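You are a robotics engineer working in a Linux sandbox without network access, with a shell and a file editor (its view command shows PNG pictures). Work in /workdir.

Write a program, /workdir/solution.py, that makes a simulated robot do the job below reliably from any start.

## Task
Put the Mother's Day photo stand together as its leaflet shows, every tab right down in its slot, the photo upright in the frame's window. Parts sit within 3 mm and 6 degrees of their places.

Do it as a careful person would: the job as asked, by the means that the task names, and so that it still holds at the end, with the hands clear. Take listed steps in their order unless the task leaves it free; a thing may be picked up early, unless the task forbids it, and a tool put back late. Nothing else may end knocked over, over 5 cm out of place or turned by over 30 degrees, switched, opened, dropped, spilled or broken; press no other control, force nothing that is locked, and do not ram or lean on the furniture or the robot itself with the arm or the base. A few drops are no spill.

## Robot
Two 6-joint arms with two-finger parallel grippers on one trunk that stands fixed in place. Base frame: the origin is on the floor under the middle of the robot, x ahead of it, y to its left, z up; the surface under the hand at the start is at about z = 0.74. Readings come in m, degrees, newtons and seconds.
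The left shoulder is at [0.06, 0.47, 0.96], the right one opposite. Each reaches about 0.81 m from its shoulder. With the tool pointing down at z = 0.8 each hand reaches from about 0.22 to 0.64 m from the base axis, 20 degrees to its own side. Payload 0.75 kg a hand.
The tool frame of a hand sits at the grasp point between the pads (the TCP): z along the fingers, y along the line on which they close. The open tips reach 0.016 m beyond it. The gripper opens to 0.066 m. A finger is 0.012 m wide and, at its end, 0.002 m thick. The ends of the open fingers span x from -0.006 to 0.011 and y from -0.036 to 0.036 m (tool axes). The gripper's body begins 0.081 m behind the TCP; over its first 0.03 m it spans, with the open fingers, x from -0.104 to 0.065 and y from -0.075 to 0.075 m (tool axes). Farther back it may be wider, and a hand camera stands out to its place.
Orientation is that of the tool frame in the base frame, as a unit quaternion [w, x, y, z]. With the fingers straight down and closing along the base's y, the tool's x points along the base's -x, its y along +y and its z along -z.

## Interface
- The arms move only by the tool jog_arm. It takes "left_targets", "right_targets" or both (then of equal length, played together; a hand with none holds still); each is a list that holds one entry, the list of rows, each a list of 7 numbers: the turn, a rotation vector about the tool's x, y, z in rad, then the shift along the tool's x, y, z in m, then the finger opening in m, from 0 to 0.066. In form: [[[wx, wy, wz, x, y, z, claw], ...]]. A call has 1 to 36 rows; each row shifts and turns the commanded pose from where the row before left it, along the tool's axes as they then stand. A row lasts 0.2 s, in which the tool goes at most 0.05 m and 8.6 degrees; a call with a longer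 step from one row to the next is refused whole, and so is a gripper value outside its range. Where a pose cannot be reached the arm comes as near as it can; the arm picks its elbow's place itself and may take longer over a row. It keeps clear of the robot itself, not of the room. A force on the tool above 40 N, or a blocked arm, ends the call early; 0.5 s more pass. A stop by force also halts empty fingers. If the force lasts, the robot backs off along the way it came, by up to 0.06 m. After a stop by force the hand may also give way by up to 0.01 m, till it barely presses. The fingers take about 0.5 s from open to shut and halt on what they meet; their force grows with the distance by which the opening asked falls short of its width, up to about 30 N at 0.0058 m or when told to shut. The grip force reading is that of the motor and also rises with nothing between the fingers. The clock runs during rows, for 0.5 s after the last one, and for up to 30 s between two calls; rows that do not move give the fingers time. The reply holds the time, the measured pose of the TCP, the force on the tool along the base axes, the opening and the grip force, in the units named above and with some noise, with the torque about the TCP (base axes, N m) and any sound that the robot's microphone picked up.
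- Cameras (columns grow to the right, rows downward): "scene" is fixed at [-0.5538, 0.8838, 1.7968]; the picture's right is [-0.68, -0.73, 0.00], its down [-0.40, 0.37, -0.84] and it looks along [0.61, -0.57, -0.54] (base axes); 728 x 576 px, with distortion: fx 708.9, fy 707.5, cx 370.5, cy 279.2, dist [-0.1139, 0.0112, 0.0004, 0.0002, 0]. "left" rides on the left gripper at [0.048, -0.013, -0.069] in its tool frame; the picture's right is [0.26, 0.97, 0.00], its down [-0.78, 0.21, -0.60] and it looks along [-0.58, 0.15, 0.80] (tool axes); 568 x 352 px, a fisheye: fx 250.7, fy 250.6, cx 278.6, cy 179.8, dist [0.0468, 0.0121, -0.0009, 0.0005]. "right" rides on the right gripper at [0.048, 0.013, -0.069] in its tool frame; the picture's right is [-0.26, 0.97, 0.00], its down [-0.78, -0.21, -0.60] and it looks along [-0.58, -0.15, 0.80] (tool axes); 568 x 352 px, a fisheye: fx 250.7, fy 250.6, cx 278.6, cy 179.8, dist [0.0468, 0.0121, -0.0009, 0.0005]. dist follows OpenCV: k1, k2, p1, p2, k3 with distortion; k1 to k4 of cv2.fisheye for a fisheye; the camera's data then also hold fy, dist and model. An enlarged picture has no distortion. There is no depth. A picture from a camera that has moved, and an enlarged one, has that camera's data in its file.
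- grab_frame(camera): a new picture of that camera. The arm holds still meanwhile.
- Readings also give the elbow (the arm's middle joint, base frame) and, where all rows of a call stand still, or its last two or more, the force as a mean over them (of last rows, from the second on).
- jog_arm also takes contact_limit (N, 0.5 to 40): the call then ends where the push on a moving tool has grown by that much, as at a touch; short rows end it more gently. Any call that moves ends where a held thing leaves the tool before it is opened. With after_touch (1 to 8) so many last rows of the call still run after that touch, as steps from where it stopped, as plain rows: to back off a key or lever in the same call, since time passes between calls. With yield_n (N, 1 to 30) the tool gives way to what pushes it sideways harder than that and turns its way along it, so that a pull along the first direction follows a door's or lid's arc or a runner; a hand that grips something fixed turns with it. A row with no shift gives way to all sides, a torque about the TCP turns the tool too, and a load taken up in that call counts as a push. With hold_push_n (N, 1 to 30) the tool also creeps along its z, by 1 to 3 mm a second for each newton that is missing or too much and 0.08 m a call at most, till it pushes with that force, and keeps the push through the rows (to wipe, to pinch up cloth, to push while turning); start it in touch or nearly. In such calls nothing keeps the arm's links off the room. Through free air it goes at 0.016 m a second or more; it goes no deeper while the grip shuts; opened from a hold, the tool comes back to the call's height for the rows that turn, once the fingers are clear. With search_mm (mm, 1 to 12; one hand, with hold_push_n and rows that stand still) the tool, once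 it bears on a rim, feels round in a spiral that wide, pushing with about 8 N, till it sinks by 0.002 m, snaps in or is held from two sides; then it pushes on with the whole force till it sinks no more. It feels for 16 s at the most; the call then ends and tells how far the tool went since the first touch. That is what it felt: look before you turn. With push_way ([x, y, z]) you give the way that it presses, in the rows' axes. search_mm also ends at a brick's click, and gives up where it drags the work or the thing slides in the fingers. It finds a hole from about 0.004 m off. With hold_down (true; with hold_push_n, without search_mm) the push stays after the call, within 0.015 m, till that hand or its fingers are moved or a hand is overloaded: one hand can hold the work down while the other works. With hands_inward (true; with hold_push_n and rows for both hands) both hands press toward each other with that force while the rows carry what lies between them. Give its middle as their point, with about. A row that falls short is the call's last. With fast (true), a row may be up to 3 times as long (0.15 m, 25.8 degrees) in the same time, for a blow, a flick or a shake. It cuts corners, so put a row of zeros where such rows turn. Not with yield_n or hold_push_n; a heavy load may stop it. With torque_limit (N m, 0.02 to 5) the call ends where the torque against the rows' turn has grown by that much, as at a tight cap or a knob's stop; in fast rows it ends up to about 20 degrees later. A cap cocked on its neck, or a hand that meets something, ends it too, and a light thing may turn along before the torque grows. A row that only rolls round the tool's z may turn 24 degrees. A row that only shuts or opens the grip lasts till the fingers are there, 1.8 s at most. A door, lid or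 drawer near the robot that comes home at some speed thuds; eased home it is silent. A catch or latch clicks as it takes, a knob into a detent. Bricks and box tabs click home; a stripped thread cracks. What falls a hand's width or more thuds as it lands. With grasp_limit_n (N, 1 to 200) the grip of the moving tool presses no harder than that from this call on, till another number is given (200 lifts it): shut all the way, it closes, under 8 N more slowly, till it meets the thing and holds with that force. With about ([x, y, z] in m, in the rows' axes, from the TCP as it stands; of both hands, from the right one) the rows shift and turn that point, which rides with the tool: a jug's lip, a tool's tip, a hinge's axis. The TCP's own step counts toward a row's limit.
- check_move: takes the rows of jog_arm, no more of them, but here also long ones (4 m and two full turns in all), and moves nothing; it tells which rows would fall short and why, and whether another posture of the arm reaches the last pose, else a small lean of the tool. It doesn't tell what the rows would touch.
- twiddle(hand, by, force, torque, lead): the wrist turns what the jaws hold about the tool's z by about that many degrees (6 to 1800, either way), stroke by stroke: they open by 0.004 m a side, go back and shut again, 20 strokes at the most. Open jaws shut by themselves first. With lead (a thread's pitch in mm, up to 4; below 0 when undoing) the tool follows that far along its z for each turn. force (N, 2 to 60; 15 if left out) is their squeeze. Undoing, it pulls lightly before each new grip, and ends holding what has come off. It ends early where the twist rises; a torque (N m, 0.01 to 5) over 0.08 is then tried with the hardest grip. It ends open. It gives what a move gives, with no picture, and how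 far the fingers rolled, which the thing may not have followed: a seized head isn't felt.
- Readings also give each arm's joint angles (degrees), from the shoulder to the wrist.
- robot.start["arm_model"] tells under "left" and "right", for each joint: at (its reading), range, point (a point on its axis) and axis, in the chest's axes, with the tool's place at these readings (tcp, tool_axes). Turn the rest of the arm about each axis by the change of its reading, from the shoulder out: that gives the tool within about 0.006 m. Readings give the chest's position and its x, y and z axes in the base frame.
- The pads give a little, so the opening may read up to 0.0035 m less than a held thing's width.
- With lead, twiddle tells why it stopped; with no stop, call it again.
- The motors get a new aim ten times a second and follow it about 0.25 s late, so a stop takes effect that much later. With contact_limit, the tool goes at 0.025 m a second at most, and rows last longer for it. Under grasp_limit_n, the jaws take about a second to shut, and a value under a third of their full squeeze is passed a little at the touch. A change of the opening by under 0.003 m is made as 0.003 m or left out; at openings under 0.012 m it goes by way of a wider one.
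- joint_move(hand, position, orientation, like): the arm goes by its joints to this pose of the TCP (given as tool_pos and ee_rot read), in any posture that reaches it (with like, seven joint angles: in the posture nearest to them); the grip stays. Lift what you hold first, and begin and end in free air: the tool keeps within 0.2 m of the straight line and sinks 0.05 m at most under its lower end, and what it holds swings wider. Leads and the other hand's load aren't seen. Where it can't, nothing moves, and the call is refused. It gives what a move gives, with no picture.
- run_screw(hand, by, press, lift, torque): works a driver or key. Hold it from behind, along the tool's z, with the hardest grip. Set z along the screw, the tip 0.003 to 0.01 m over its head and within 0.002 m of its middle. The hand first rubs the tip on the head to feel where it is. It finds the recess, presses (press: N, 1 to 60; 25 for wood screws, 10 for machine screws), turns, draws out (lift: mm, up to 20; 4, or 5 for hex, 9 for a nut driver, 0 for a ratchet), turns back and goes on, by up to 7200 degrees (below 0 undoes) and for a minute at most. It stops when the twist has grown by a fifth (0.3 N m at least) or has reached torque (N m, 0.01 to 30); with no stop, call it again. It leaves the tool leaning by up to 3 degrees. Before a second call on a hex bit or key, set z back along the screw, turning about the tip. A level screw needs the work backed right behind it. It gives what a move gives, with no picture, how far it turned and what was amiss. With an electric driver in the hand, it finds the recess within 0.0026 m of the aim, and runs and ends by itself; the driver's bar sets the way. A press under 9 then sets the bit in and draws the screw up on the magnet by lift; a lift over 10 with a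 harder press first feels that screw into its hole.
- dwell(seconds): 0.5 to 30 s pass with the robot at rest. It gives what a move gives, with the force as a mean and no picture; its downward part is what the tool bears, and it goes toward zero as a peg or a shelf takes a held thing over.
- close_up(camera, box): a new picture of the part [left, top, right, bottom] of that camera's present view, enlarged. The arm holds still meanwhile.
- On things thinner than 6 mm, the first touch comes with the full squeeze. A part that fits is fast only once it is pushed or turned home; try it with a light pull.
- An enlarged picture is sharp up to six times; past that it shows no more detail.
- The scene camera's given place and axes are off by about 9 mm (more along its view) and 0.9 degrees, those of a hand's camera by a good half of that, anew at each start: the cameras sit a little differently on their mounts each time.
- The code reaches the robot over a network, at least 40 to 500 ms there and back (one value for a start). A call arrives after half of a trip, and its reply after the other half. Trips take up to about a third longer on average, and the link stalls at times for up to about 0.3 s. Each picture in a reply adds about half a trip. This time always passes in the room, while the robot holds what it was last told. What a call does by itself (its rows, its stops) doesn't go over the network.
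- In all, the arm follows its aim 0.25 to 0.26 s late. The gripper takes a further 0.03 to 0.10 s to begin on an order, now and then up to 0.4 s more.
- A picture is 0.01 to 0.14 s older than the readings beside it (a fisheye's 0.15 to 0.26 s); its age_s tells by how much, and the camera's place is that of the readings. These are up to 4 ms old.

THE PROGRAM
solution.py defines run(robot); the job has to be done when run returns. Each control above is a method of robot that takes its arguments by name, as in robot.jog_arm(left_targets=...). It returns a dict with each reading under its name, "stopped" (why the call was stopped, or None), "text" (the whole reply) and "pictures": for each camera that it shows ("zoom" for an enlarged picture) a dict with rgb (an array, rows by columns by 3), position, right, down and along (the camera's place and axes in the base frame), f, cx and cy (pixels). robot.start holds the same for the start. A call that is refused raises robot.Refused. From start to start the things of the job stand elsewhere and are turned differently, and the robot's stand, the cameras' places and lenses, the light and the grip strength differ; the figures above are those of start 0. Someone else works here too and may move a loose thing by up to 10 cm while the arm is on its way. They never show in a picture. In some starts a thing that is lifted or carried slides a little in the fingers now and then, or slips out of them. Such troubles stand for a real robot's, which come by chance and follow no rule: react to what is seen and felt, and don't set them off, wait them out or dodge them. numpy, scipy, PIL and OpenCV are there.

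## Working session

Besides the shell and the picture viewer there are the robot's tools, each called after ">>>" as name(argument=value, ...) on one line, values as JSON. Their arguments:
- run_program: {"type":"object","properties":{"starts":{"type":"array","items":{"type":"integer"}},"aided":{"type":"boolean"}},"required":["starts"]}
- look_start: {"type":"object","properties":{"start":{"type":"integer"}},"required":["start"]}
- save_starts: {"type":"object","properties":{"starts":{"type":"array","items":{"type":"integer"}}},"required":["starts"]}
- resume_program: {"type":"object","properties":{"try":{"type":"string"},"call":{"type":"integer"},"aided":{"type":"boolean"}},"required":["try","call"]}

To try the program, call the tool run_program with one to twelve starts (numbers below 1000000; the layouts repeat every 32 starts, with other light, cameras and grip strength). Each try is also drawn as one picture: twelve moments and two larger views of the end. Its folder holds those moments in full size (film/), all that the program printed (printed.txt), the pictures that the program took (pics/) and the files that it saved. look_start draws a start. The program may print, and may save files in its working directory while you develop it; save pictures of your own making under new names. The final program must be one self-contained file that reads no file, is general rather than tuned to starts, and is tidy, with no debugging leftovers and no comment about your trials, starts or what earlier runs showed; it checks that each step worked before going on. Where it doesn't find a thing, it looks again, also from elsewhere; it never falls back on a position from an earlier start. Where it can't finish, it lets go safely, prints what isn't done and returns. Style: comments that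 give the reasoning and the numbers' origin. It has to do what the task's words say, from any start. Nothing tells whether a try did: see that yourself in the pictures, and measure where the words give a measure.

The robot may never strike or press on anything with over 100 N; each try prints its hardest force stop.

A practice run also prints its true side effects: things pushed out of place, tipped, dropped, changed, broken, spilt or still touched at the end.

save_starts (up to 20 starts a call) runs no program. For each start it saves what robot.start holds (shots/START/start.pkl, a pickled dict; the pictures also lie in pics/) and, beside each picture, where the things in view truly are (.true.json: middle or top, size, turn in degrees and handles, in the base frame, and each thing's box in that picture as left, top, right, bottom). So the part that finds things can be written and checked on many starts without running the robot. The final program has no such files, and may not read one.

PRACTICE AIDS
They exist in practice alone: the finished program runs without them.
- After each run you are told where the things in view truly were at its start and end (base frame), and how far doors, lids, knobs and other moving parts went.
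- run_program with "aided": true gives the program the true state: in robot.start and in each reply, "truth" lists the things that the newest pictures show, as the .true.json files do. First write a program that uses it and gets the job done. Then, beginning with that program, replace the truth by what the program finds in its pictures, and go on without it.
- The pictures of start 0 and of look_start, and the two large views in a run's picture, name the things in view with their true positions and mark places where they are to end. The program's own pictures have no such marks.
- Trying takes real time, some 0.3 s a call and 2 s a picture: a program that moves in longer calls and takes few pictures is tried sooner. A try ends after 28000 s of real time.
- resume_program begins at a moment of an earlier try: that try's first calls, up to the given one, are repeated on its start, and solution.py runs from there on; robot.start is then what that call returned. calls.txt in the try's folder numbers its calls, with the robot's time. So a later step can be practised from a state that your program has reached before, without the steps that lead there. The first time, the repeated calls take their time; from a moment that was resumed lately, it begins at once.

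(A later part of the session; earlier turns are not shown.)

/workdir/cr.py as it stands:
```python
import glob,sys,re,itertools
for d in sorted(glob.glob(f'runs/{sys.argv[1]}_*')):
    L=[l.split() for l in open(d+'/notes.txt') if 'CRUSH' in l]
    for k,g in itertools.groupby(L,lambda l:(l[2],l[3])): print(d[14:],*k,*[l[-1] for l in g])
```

>>> run_program(starts=[0,7,13,32,56,57], aided=true)

```text
start 0: the program ran to its end; ended at 513 s after 161 calls; force stops 0; side effects: none; picture: runs/024_start0/film.png
truly, at the start (base frame, m): pocket frame middle [0.587, 0.259, 0.831], turned -90.0 degrees; mounted photo middle [0.504, 0.259, 0.81], turned -90.0 degrees; heart crest middle [0.417, 0.259, 0.779], turned -90.0 degrees; sloping strut middle [0.571, -0.341, 0.799], turned -90.0 degrees; navy dress form middle [0.587, -0.241, 0.84], turned -90.0 degrees; little sun hat middle [0.399, -0.004, 0.757], turned -91.0 degrees; letter m middle [0.497, -0.206, 0.772], turned -90.0 degrees; letter o middle [0.497, -0.336, 0.773], turned -90.0 degrees; letter m middle [0.497, -0.271, 0.772], turned -90.0 degrees; matchbox planter middle [0.342, -0.16, 0.763], turned 150.0 degrees; short paper rose middle [0.538, -0.162, 0.758], turned 113.0 degrees; short paper rose middle [0.363, -0.051, 0.758], turned 59.0 degrees; tall paper rose middle [0.376, -0.331, 0.755], turned -25.0 degrees; photo stand project board middle [0.462, -0.006, 0.753], turned -90.0 degrees; slotted base middle [0.502, -0.006, 0.759], turned -90.0 degrees
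truly, at the end (base frame, m): pocket frame middle [0.587, 0.259, 0.831], turned -90.0 degrees; mounted photo middle [0.5, 0.259, 0.81], turned -90.0 degrees; heart crest middle [0.417, 0.259, 0.779], turned -90.0 degrees; sloping strut middle [0.571, -0.341, 0.799], turned -90.0 degrees; navy dress form middle [0.587, -0.241, 0.84], turned -90.0 degrees; little sun hat middle [0.399, -0.004, 0.757], turned -91.0 degrees; letter m middle [0.497, -0.206, 0.772], turned -90.0 degrees; letter o middle [0.497, -0.336, 0.773], turned -90.0 degrees; letter m middle [0.497, -0.271, 0.772], turned -90.0 degrees; matchbox planter middle [0.342, -0.16, 0.763], turned 150.0 degrees; short paper rose middle [0.537, -0.16, 0.758], turned 112.0 degrees; short paper rose middle [0.364, -0.05, 0.758], turned 56.0 degrees; tall paper rose middle [0.378, -0.331, 0.757], turned -23.0 degrees; photo stand project board middle [0.462, -0.006, 0.753], turned -90.0 degrees; slotted base middle [0.502, -0.006, 0.759], turned -90.0 degrees; photo stand leaflet middle [0.789, -0.055, 0.873], turned -84.0 degrees
tall S18.9 [-125. -324.]; seco S18.5 [  36. -156.]; firs S19.3 [-140.  -45.]; 161 calls 504 s, cpu 51

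start 7: the program ran to its end; ended at 483 s after 157 calls; force stops 0; side effects: none; picture: runs/024_start7/film.png
truly, at the start (base frame, m): pocket frame middle [0.537, 0.209, 0.831], turned -90.0 degrees; mounted photo middle [0.454, 0.209, 0.81], turned -90.0 degrees; heart crest middle [0.367, 0.209, 0.779], turned -90.0 degrees; sloping strut middle [0.521, -0.391, 0.799], turned -90.0 degrees; navy dress form middle [0.537, -0.291, 0.84], turned -90.0 degrees; little sun hat middle [0.335, -0.196, 0.757], turned -158.0 degrees; letter m middle [0.447, -0.256, 0.772], turned -90.0 degrees; letter o middle [0.447, -0.386, 0.773], turned -90.0 degrees; letter m middle [0.447, -0.321, 0.772], turned -90.0 degrees; matchbox planter middle [0.289, -0.118, 0.763], turned 47.0 degrees; short paper rose middle [0.337, -0.43, 0.758], turned -89.0 degrees; short paper rose middle [0.312, -0.287, 0.758], turned 121.0 degrees; tall paper rose middle [0.319, -0.34, 0.755], turned -31.0 degrees; photo stand project board middle [0.412, -0.056, 0.753], turned -90.0 degrees; slotted base middle [0.452, -0.056, 0.759], turned -90.0 degrees
truly, at the end (base frame, m): pocket frame middle [0.537, 0.209, 0.831], turned -90.0 degrees; mounted photo middle [0.454, 0.209, 0.81], turned -90.0 degrees; heart crest middle [0.367, 0.209, 0.779], turned -90.0 degrees; sloping strut middle [0.521, -0.391, 0.799], turned -90.0 degrees; navy dress form middle [0.537, -0.291, 0.84], turned -90.0 degrees; little sun hat middle [0.335, -0.196, 0.757], turned -158.0 degrees; letter m middle [0.447, -0.256, 0.772], turned -90.0 degrees; letter o middle [0.447, -0.386, 0.773], turned -90.0 degrees; letter m middle [0.447, -0.321, 0.772], turned -90.0 degrees; matchbox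 planter middle [0.289, -0.118, 0.763], turned 47.0 degrees; short paper rose middle [0.338, -0.432, 0.758], turned -93.0 degrees; short paper rose middle [0.311, -0.287, 0.758], turned 123.0 degrees; tall paper rose middle [0.321, -0.341, 0.756], turned -30.0 degrees; photo stand project board middle [0.412, -0.056, 0.753], turned -90.0 degrees; slotted base middle [0.452, -0.056, 0.759], turned -90.0 degrees; cardboard base middle [0.606, 0.465, 0.745], turned 90.0 degrees
tall S18.9 [-131. -281.]; seco S18.5 [-114. -374.]; firs S19.3 [-140. -231.]; 157 calls 457 s, cpu 46

start 13: the program ran to its end; ended at 476 s after 157 calls; force stops 0; side effects: none; picture: runs/024_start13/film.png
truly, at the start (base frame, m): pocket frame middle [0.587, 0.259, 0.831], turned -90.0 degrees; mounted photo middle [0.504, 0.259, 0.81], turned -90.0 degrees; heart crest middle [0.417, 0.259, 0.779], turned -90.0 degrees; sloping strut middle [0.571, -0.341, 0.799], turned -90.0 degrees; navy dress form middle [0.587, -0.241, 0.84], turned -90.0 degrees; little sun hat middle [0.284, -0.156, 0.755], turned 104.0 degrees; letter m middle [0.497, -0.206, 0.772], turned -90.0 degrees; letter o middle [0.497, -0.336, 0.773], turned -90.0 degrees; letter m middle [0.497, -0.271, 0.772], turned -90.0 degrees; matchbox planter middle [0.366, 0.199, 0.763], turned 179.0 degrees; short paper rose middle [0.45, -0.374, 0.758], turned -89.0 degrees; short paper rose middle [0.471, -0.168, 0.758], turned -179.0 degrees; tall paper rose middle [0.386, -0.348, 0.755], turned 29.0 degrees; photo stand project board middle [0.462, -0.006, 0.753], turned -90.0 degrees; slotted base middle [0.502, -0.006, 0.759], turned -90.0 degrees; photo stand leaflet middle [0.767, 0.015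, 0.873], turned -91.0 degrees
truly, at the end (base frame, m): pocket frame middle [0.587, 0.259, 0.831], turned -90.0 degrees; mounted photo middle [0.504, 0.259, 0.81], turned -90.0 degrees; heart crest middle [0.417, 0.259, 0.779], turned -90.0 degrees; sloping strut middle [0.571, -0.341, 0.799], turned -90.0 degrees; navy dress form middle [0.587, -0.241, 0.84], turned -90.0 degrees; little sun hat middle [0.284, -0.156, 0.755], turned 104.0 degrees; letter m middle [0.497, -0.206, 0.772], turned -90.0 degrees; letter o middle [0.497, -0.336, 0.773], turned -90.0 degrees; letter m middle [0.497, -0.271, 0.772], turned -90.0 degrees; matchbox planter middle [0.366, 0.199, 0.763], turned 179.0 degrees; short paper rose middle [0.452, -0.377, 0.758], turned -92.0 degrees; short paper rose middle [0.469, -0.166, 0.758], turned -177.0 degrees; tall paper rose middle [0.384, -0.346, 0.757], turned 33.0 degrees; photo stand project board middle [0.462, -0.006, 0.753], turned -90.0 degrees; slotted base middle [0.502, -0.006, 0.759], turned -90.0 degrees; photo stand leaflet middle [0.767, 0.015, 0.873], turned -91.0 degrees
tall S18.5 [-116. -342.]; seco S19.3 [ -51. -368.]; firs S18.9 [ -31. -162.]; 157 calls 475 s, cpu 42

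start 32: the program ran to its end; ended at 511 s after 164 calls; force stops 0; side effects: stand rose2 broken; picture: runs/024_start32/film.png
truly, at the start (base frame, m): pocket frame middle [0.587, 0.259, 0.831], turned -90.0 degrees; mounted photo middle [0.504, 0.259, 0.81], turned -90.0 degrees; heart crest middle [0.417, 0.259, 0.779], turned -90.0 degrees; sloping strut middle [0.571, -0.341, 0.799], turned -90.0 degrees; navy dress form middle [0.587, -0.241, 0.84], turned -90.0 degrees; little sun hat middle [0.399, -0.004, 0.757], turned -91.0 degrees; letter m middle [0.497, -0.206, 0.772], turned -90.0 degrees; letter o middle [0.497, -0.336, 0.773], turned -90.0 degrees; letter m middle [0.497, -0.271, 0.772], turned -90.0 degrees; matchbox planter middle [0.342, -0.16, 0.763], turned 150.0 degrees; short paper rose middle [0.538, -0.162, 0.758], turned 113.0 degrees; short paper rose middle [0.363, -0.051, 0.758], turned 59.0 degrees; tall paper rose middle [0.376, -0.331, 0.755], turned -25.0 degrees; photo stand project board middle [0.462, -0.006, 0.753], turned -90.0 degrees; slotted base middle [0.502, -0.006, 0.759], turned -90.0 degrees
truly, at the end (base frame, m): pocket frame middle [0.587, 0.259, 0.831], turned -90.0 degrees; mounted photo middle [0.504, 0.259, 0.81], turned -90.0 degrees; heart crest middle [0.417, 0.259, 0.779], turned -90.0 degrees; sloping strut middle [0.571, -0.341, 0.799], turned -90.0 degrees; navy dress form middle [0.587, -0.241, 0.84], turned -90.0 degrees; little sun hat middle [0.399, -0.004, 0.757], turned -91.0 degrees; letter m middle [0.497, -0.206, 0.772], turned -90.0 degrees; letter o middle [0.497, -0.336, 0.773], turned -90.0 degrees; letter m middle [0.497, -0.271, 0.772], turned -90.0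 degrees; matchbox planter middle [0.342, -0.16, 0.763], turned 150.0 degrees; short paper rose middle [0.537, -0.164, 0.758], turned 116.0 degrees; short paper rose middle [0.361, -0.05, 0.758], turned 56.0 degrees; tall paper rose middle [0.379, -0.332, 0.757], turned -31.0 degrees; photo stand project board middle [0.462, -0.006, 0.753], turned -90.0 degrees; slotted base middle [0.502, -0.006, 0.759], turned -90.0 degrees; photo stand leaflet middle [0.789, -0.055, 0.873], turned -84.0 degrees
tall S18.5 [-125. -323.]; seco S19.3 [  36. -156.]; firs S18.9 [-139.  -45.]; 164 calls 491 s, cpu 46

start 56: the program ran to its end; ended at 491 s after 156 calls; force stops 0; side effects: none; picture: runs/024_start56/film.png
truly, at the start (base frame, m): pocket frame middle [0.587, 0.259, 0.831], turned -90.0 degrees; mounted photo middle [0.504, 0.259, 0.81], turned -90.0 degrees; heart crest middle [0.417, 0.259, 0.779], turned -90.0 degrees; sloping strut middle [0.571, -0.341, 0.799], turned -90.0 degrees; navy dress form middle [0.587, -0.241, 0.84], turned -90.0 degrees; little sun hat middle [0.361, 0.307, 0.757], turned -167.0 degrees; letter m middle [0.497, -0.206, 0.772], turned -90.0 degrees; letter o middle [0.497, -0.336, 0.773], turned -90.0 degrees; letter m middle [0.497, -0.271, 0.772], turned -90.0 degrees; matchbox planter middle [0.374, -0.023, 0.763], turned 51.0 degrees; short paper rose middle [0.299, -0.258, 0.758], turned 172.0 degrees; short paper rose middle [0.358, -0.232, 0.758], turned 146.0 degrees; tall paper rose middle [0.371, -0.324, 0.755], turned 18.0 degrees; photo stand project board middle [0.462, -0.006, 0.753], turned -90.0 degrees; slotted base middle [0.502, -0.006, 0.759], turned -90.0 degrees
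truly, at the end (base frame, m): pocket frame middle [0.587, 0.259, 0.831], turned -90.0 degrees; mounted photo middle [0.504, 0.259, 0.81], turned -90.0 degrees; heart crest middle [0.417, 0.259, 0.779], turned -90.0 degrees; sloping strut middle [0.571, -0.341, 0.799], turned -90.0 degrees; navy dress form middle [0.587, -0.241, 0.84], turned -90.0 degrees; little sun hat middle [0.361, 0.307, 0.757], turned -167.0 degrees; letter m middle [0.497, -0.206, 0.772], turned -90.0 degrees; letter o middle [0.497, -0.336, 0.773], turned -90.0 degrees; letter m middle [0.497, -0.271, 0.772], turned -90.0 degrees; matchbox planter middle [0.374, -0.023, 0.763], turned 51.0 degrees; short paper rose middle [0.298, -0.258, 0.758], turned 169.0 degrees; short paper rose middle [0.359, -0.229, 0.758], turned 142.0 degrees; tall paper rose middle [0.373, -0.324, 0.755], turned 14.0 degrees; photo stand project board middle [0.462, -0.006, 0.753], turned -90.0 degrees; slotted base middle [0.502, -0.006, 0.759], turned -90.0 degrees; cardboard base middle [0.631, 0.466, 0.745], turned 100.0 degrees
tall S18.5 [-131. -318.]; seco S19.3 [-204. -254.]; firs S18.9 [-144. -226.]; 156 calls 494 s, cpu 47

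start 57: the program ran to its end; ended at 479 s after 155 calls; force stops 0; side effects: none; picture: runs/024_start57/film.png
truly, at the start (base frame, m): pocket frame middle [0.587, 0.259, 0.831], turned -90.0 degrees; mounted photo middle [0.504, 0.259, 0.81], turned -90.0 degrees; heart crest middle [0.417, 0.259, 0.779], turned -90.0 degrees; sloping strut middle [0.571, -0.341, 0.799], turned -90.0 degrees; navy dress form middle [0.587, -0.241, 0.84], turned -90.0 degrees; little sun hat middle [0.34, 0.142, 0.757], turned -117.0 degrees; letter m middle [0.497, -0.206, 0.772], turned -90.0 degrees; letter o middle [0.497, -0.336, 0.773], turned -90.0 degrees; letter m middle [0.497, -0.271, 0.772], turned -90.0 degrees; matchbox planter middle [0.405, 0.069, 0.763], turned -139.0 degrees; short paper rose middle [0.316, -0.142, 0.758], turned -28.0 degrees; short paper rose middle [0.314, -0.292, 0.758], turned 95.0 degrees; tall paper rose middle [0.451, -0.208, 0.755], turned 1.0 degrees; photo stand project board middle [0.462, -0.006, 0.753], turned -90.0 degrees; slotted base middle [0.502, -0.006, 0.759], turned -90.0 degrees
truly, at the end (base frame, m): pocket frame middle [0.587, 0.259, 0.831], turned -90.0 degrees; mounted photo middle [0.504, 0.259, 0.81], turned -90.0 degrees; sloping strut middle [0.571, -0.341, 0.799], turned -90.0 degrees; navy dress form middle [0.587, -0.241, 0.84], turned -90.0 degrees; little sun hat middle [0.34, 0.142, 0.757], turned -117.0 degrees; letter m middle [0.497, -0.206, 0.772], turned -90.0 degrees; letter o middle [0.497, -0.336, 0.773], turned -90.0 degrees; letter m middle [0.497, -0.271, 0.772], turned -90.0 degrees; matchbox planter middle [0.405, 0.069, 0.763], turned -139.0 degrees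; short paper rose middle [0.319, -0.139, 0.758], turned -33.0 degrees; short paper rose middle [0.313, -0.292, 0.758], turned 95.0 degrees; tall paper rose middle [0.453, -0.202, 0.755], turned 0.0 degrees; photo stand project board middle [0.462, -0.006, 0.753], turned -90.0 degrees; slotted base middle [0.502, -0.006, 0.759], turned -90.0 degrees; cardboard base middle [0.585, 0.493, 0.745], turned 98.0 degrees
tall S18.5 [ -51. -202.]; seco S19.3 [-186. -135.]; firs S18.9 [-188. -286.]; 155 calls 499 s, cpu 46
```

```bash
cd /workdir && python3 cr.py 024 | sort -k2,2; grep -h TROUBLE runs/024*/notes.txt
```

```text
0 S18.5 second 1.1>18.6/0.4! 1.4>18.6/0.0! 1.4>18.6/0.3 1.8>18.6/0.3 1.8>18.6/0.2 1.8>18.6/0.1 1.8>18.6/0.5 1.8>18.6/0.2 1.8>18.6/0.1 1.8>18.6/0.0 p115:0.1,p119:18.6/0.1
13 S18.5 tall 1.2>18.6/1.2! 1.5>17.4/2.3! 1.2>18.6/1.0 1.5>18.3/0.1! 1.2>18.3/0.1 1.2>18.3/0.0 1.2>18.3/0.1 1.5>18.6/0.4 1.5>18.6/0.5 1.5>18.6/0.3 p79:0.0,p82:18.6/0.1
32 S18.5 tall 2.1>18.2/0.4! 1.3>18.7/1.0! 1.8>19.0/0.1 1.8>19.0/0.1 1.8>19.0/0.0 1.8>19.0/0.0 1.8>19.0/0.1 1.8>19.0/0.0 1.8>19.0/0.1 1.8>19.0/0.1 p82:0.2,p85:19.0/0.0
56 S18.5 tall 1.9>18.7/0.0! 1.8>18.7/0.1 1.8>18.9/0.2 1.8>18.9/0.1 1.8>18.9/0.0 1.8>18.9/0.1 1.8>18.9/0.2 1.9>18.9/0.1 1.9>18.9/0.2 1.9>18.9/0.2 p78:0.1,p81:18.9/0.3
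57 S18.5 tall 2.0>18.3/0.3! 1.2>18.6/0.8! 1.5>18.6/0.5 1.7>17.1/1.6 2.0>18.3/0.6! 1.2>18.6/0.6! 1.5>18.6/0.9 1.7>17.1/1.2 1.2>18.3/0.3! 1.2>18.6/0.7! p78:1.3,p81:18.6/0.9
7 S18.5 second 1.7>16.5/3.2! 1.2>18.6/0.9 1.5>17.7/1.4! 1.7>17.7/1.9! 1.5>18.0/2.1 1.7>19.4/0.2! 2.6>17.7/1.5! 1.5>17.7/2.0! 1.7>18.6/0.0! 1.5>18.6/0.7 p115:0.3,p118:18.6/0.5
0 S18.9 tall 2.1>18.9/0.1 1.8>19.2/0.9 2.1>19.2/0.5 2.1>19.2/0.1 2.1>19.2/0.0 2.1>19.2/0.0 2.1>19.2/0.1 2.1>19.2/0.1 2.1>19.2/0.0 2.1>19.2/0.0 p80:0.1,p83:19.2/0.0
13 S18.9 first 1.5>18.6/1.1 1.7>18.8/1.0 2.0>17.4/1.9 2.3>17.4/2.0 2.6>18.6/0.7! 1.7>18.8/0.5 2.0>17.4/1.2 2.3>17.4/1.8 2.3>18.6/1.2! 1.7>18.8/0.6! p148:1.0,p152:18.8/0.7
32 S18.9 first 1.6>18.7/1.1! 1.6>18.7/0.1! 1.3>18.5/0.4 1.6>18.7/0.8 1.8>18.7/0.2 1.3>18.5/0.2 2.4>19.2/0.0 2.6>18.7/0.0 1.8>18.7/0.1 1.6>18.7/0.3 p155:0.0,p159:18.7/0.4
56 S18.9 first 1.6>18.7/0.1! 1.8>18.9/0.1 1.8>18.9/0.0 1.9>19.0/0.3 1.9>19.0/0.2 1.9>19.0/0.5 2.1>19.0/0.1 2.1>19.0/0.1 2.1>19.0/0.1 2.1>19.0/0.1 p149:0.2,p152:19.0/0.2
57 S18.9 first 1.5>18.6/0.7! 1.7>18.8/0.4 2.0>19.1/0.6 2.0>17.4/1.8 2.6>18.6/1.1! 1.7>18.8/0.9! 2.0>19.1/0.6 2.0>17.1/0.9 2.3>17.4/1.7 2.3>18.6/1.3! p148:0.3,p151:18.6/0.8
7 S18.9 tall 2.0>19.1/0.3 2.3>17.1/1.4 2.0>17.1/1.4 2.0>19.4/0.1 2.3>18.6/0.5 1.5>18.8/0.2 1.7>18.8/0.1 2.0>18.6/0.1 1.5>18.6/0.5 1.7>18.8/0.5 p81:0.2,p84:18.6/0.1
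0 S19.3 first 2.7>17.9/1.7 2.7>17.6/1.5 2.7>17.6/1.5 2.4>17.9/1.7 2.7>17.6/2.0 2.7>17.9/1.9 2.7>17.6/1.5 2.7>17.9/1.4 2.7>17.6/0.9 2.7>17.6/0.9 p152:1.3,p156:17.6/1.3
13 S19.3 second 2.6>17.4/1.5 2.6>17.7/1.7 2.6>17.4/1.2 2.3>17.4/0.9 2.6>17.4/1.3 2.6>17.4/1.6 2.6>17.7/1.7 2.6>20.3/0.0 3.5>17.7/1.4 2.6>17.4/1.6 p114:1.5,p117:17.4/1.8
32 S19.3 second 1.8>19.0/0.6 2.1>19.2/0.8 2.4>17.4/1.4 2.4>17.7/0.8 2.6>17.7/1.2 2.6>17.7/1.4 2.6>17.4/1.2 2.6>17.4/0.9 2.6>17.7/0.7 2.6>17.7/1.7 p117:1.2,p121:17.4/0.7
56 S19.3 second 1.9>19.2/0.7 2.1>17.5/1.0 3.5>17.7/0.5 2.6>17.7/1.7 2.4>17.7/0.8 2.6>17.7/0.4 2.4>17.7/0.8 2.4>17.5/1.1 2.4>17.7/1.0 2.6>17.7/1.1 p112:1.5,p116:17.7/1.1
57 S19.3 second 2.6>20.3/0.1 3.5>20.3/0.1 3.5>17.4/1.1 2.6>20.3/0.0 3.5>20.6/0.0 3.5>17.4/1.4 2.6>20.3/0.2 3.5>17.4/1.4 2.6>17.7/1.7 2.6>17.4/1.3 p113:1.6,p116:17.4/1.4
7 S19.3 first 2.6>17.7/1.4 2.6>17.7/1.0 2.6>17.7/1.6 2.6>19.4/0.1 2.3>19.4/0.1 2.3>19.4/0.1 2.3>19.4/0.0 2.3>19.4/0.1 2.3>19.4/0.0 2.3>19.4/0.1 p150:0.1,p153:19.4/0.0
```

```bash
cd /workdir && ls && wc -l src/*.py
```

```text
a.py
b1.py
b2.py
boot.py
build.py
c.py
cr.py
dev.py
ed.py
fing.pkl
k.py
kitp.py
ld.py
m1.py
m10.py
m11.py
m12.py
m13.py
m14.py
m15.py
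m2.py
m3.py
m4.py
m5.py
m6.py
m7.py
m8.py
m9.py
n.sh
p.pkl
pics
pk.py
poses.pkl
poses2.pkl
poses3.pkl
q.py
replay.py
res.py
runs
shots
solution.py
src
start0
stitch.py
sysid.pkl
t1.py
t2.py
t3.py
t4.py
t5.py
t6.py
t7.py
t8.py
t9.py
tools.py
v.py
view
    18 src/e1.py
    24 src/e2.py
    18 src/e3.py
    32 src/e4.py
    22 src/e5.py
    65 src/exp2.py
    20 src/exp_lib.py
    24 src/kin0.py
    85 src/p0_head.py
   171 src/p1_shapes.py
   217 src/p2_kit.py
   436 src/p3_vision.py
   321 src/p4_arm.py
   136 src/p5_plan.py
   220 src/p6_bench.py
   280 src/p7_job.py
    23 src/x1.py
    21 src/x2.py
     8 src/x3.py
    36 src/x4.py
    68 src/z_dev.py
  2245 total
```

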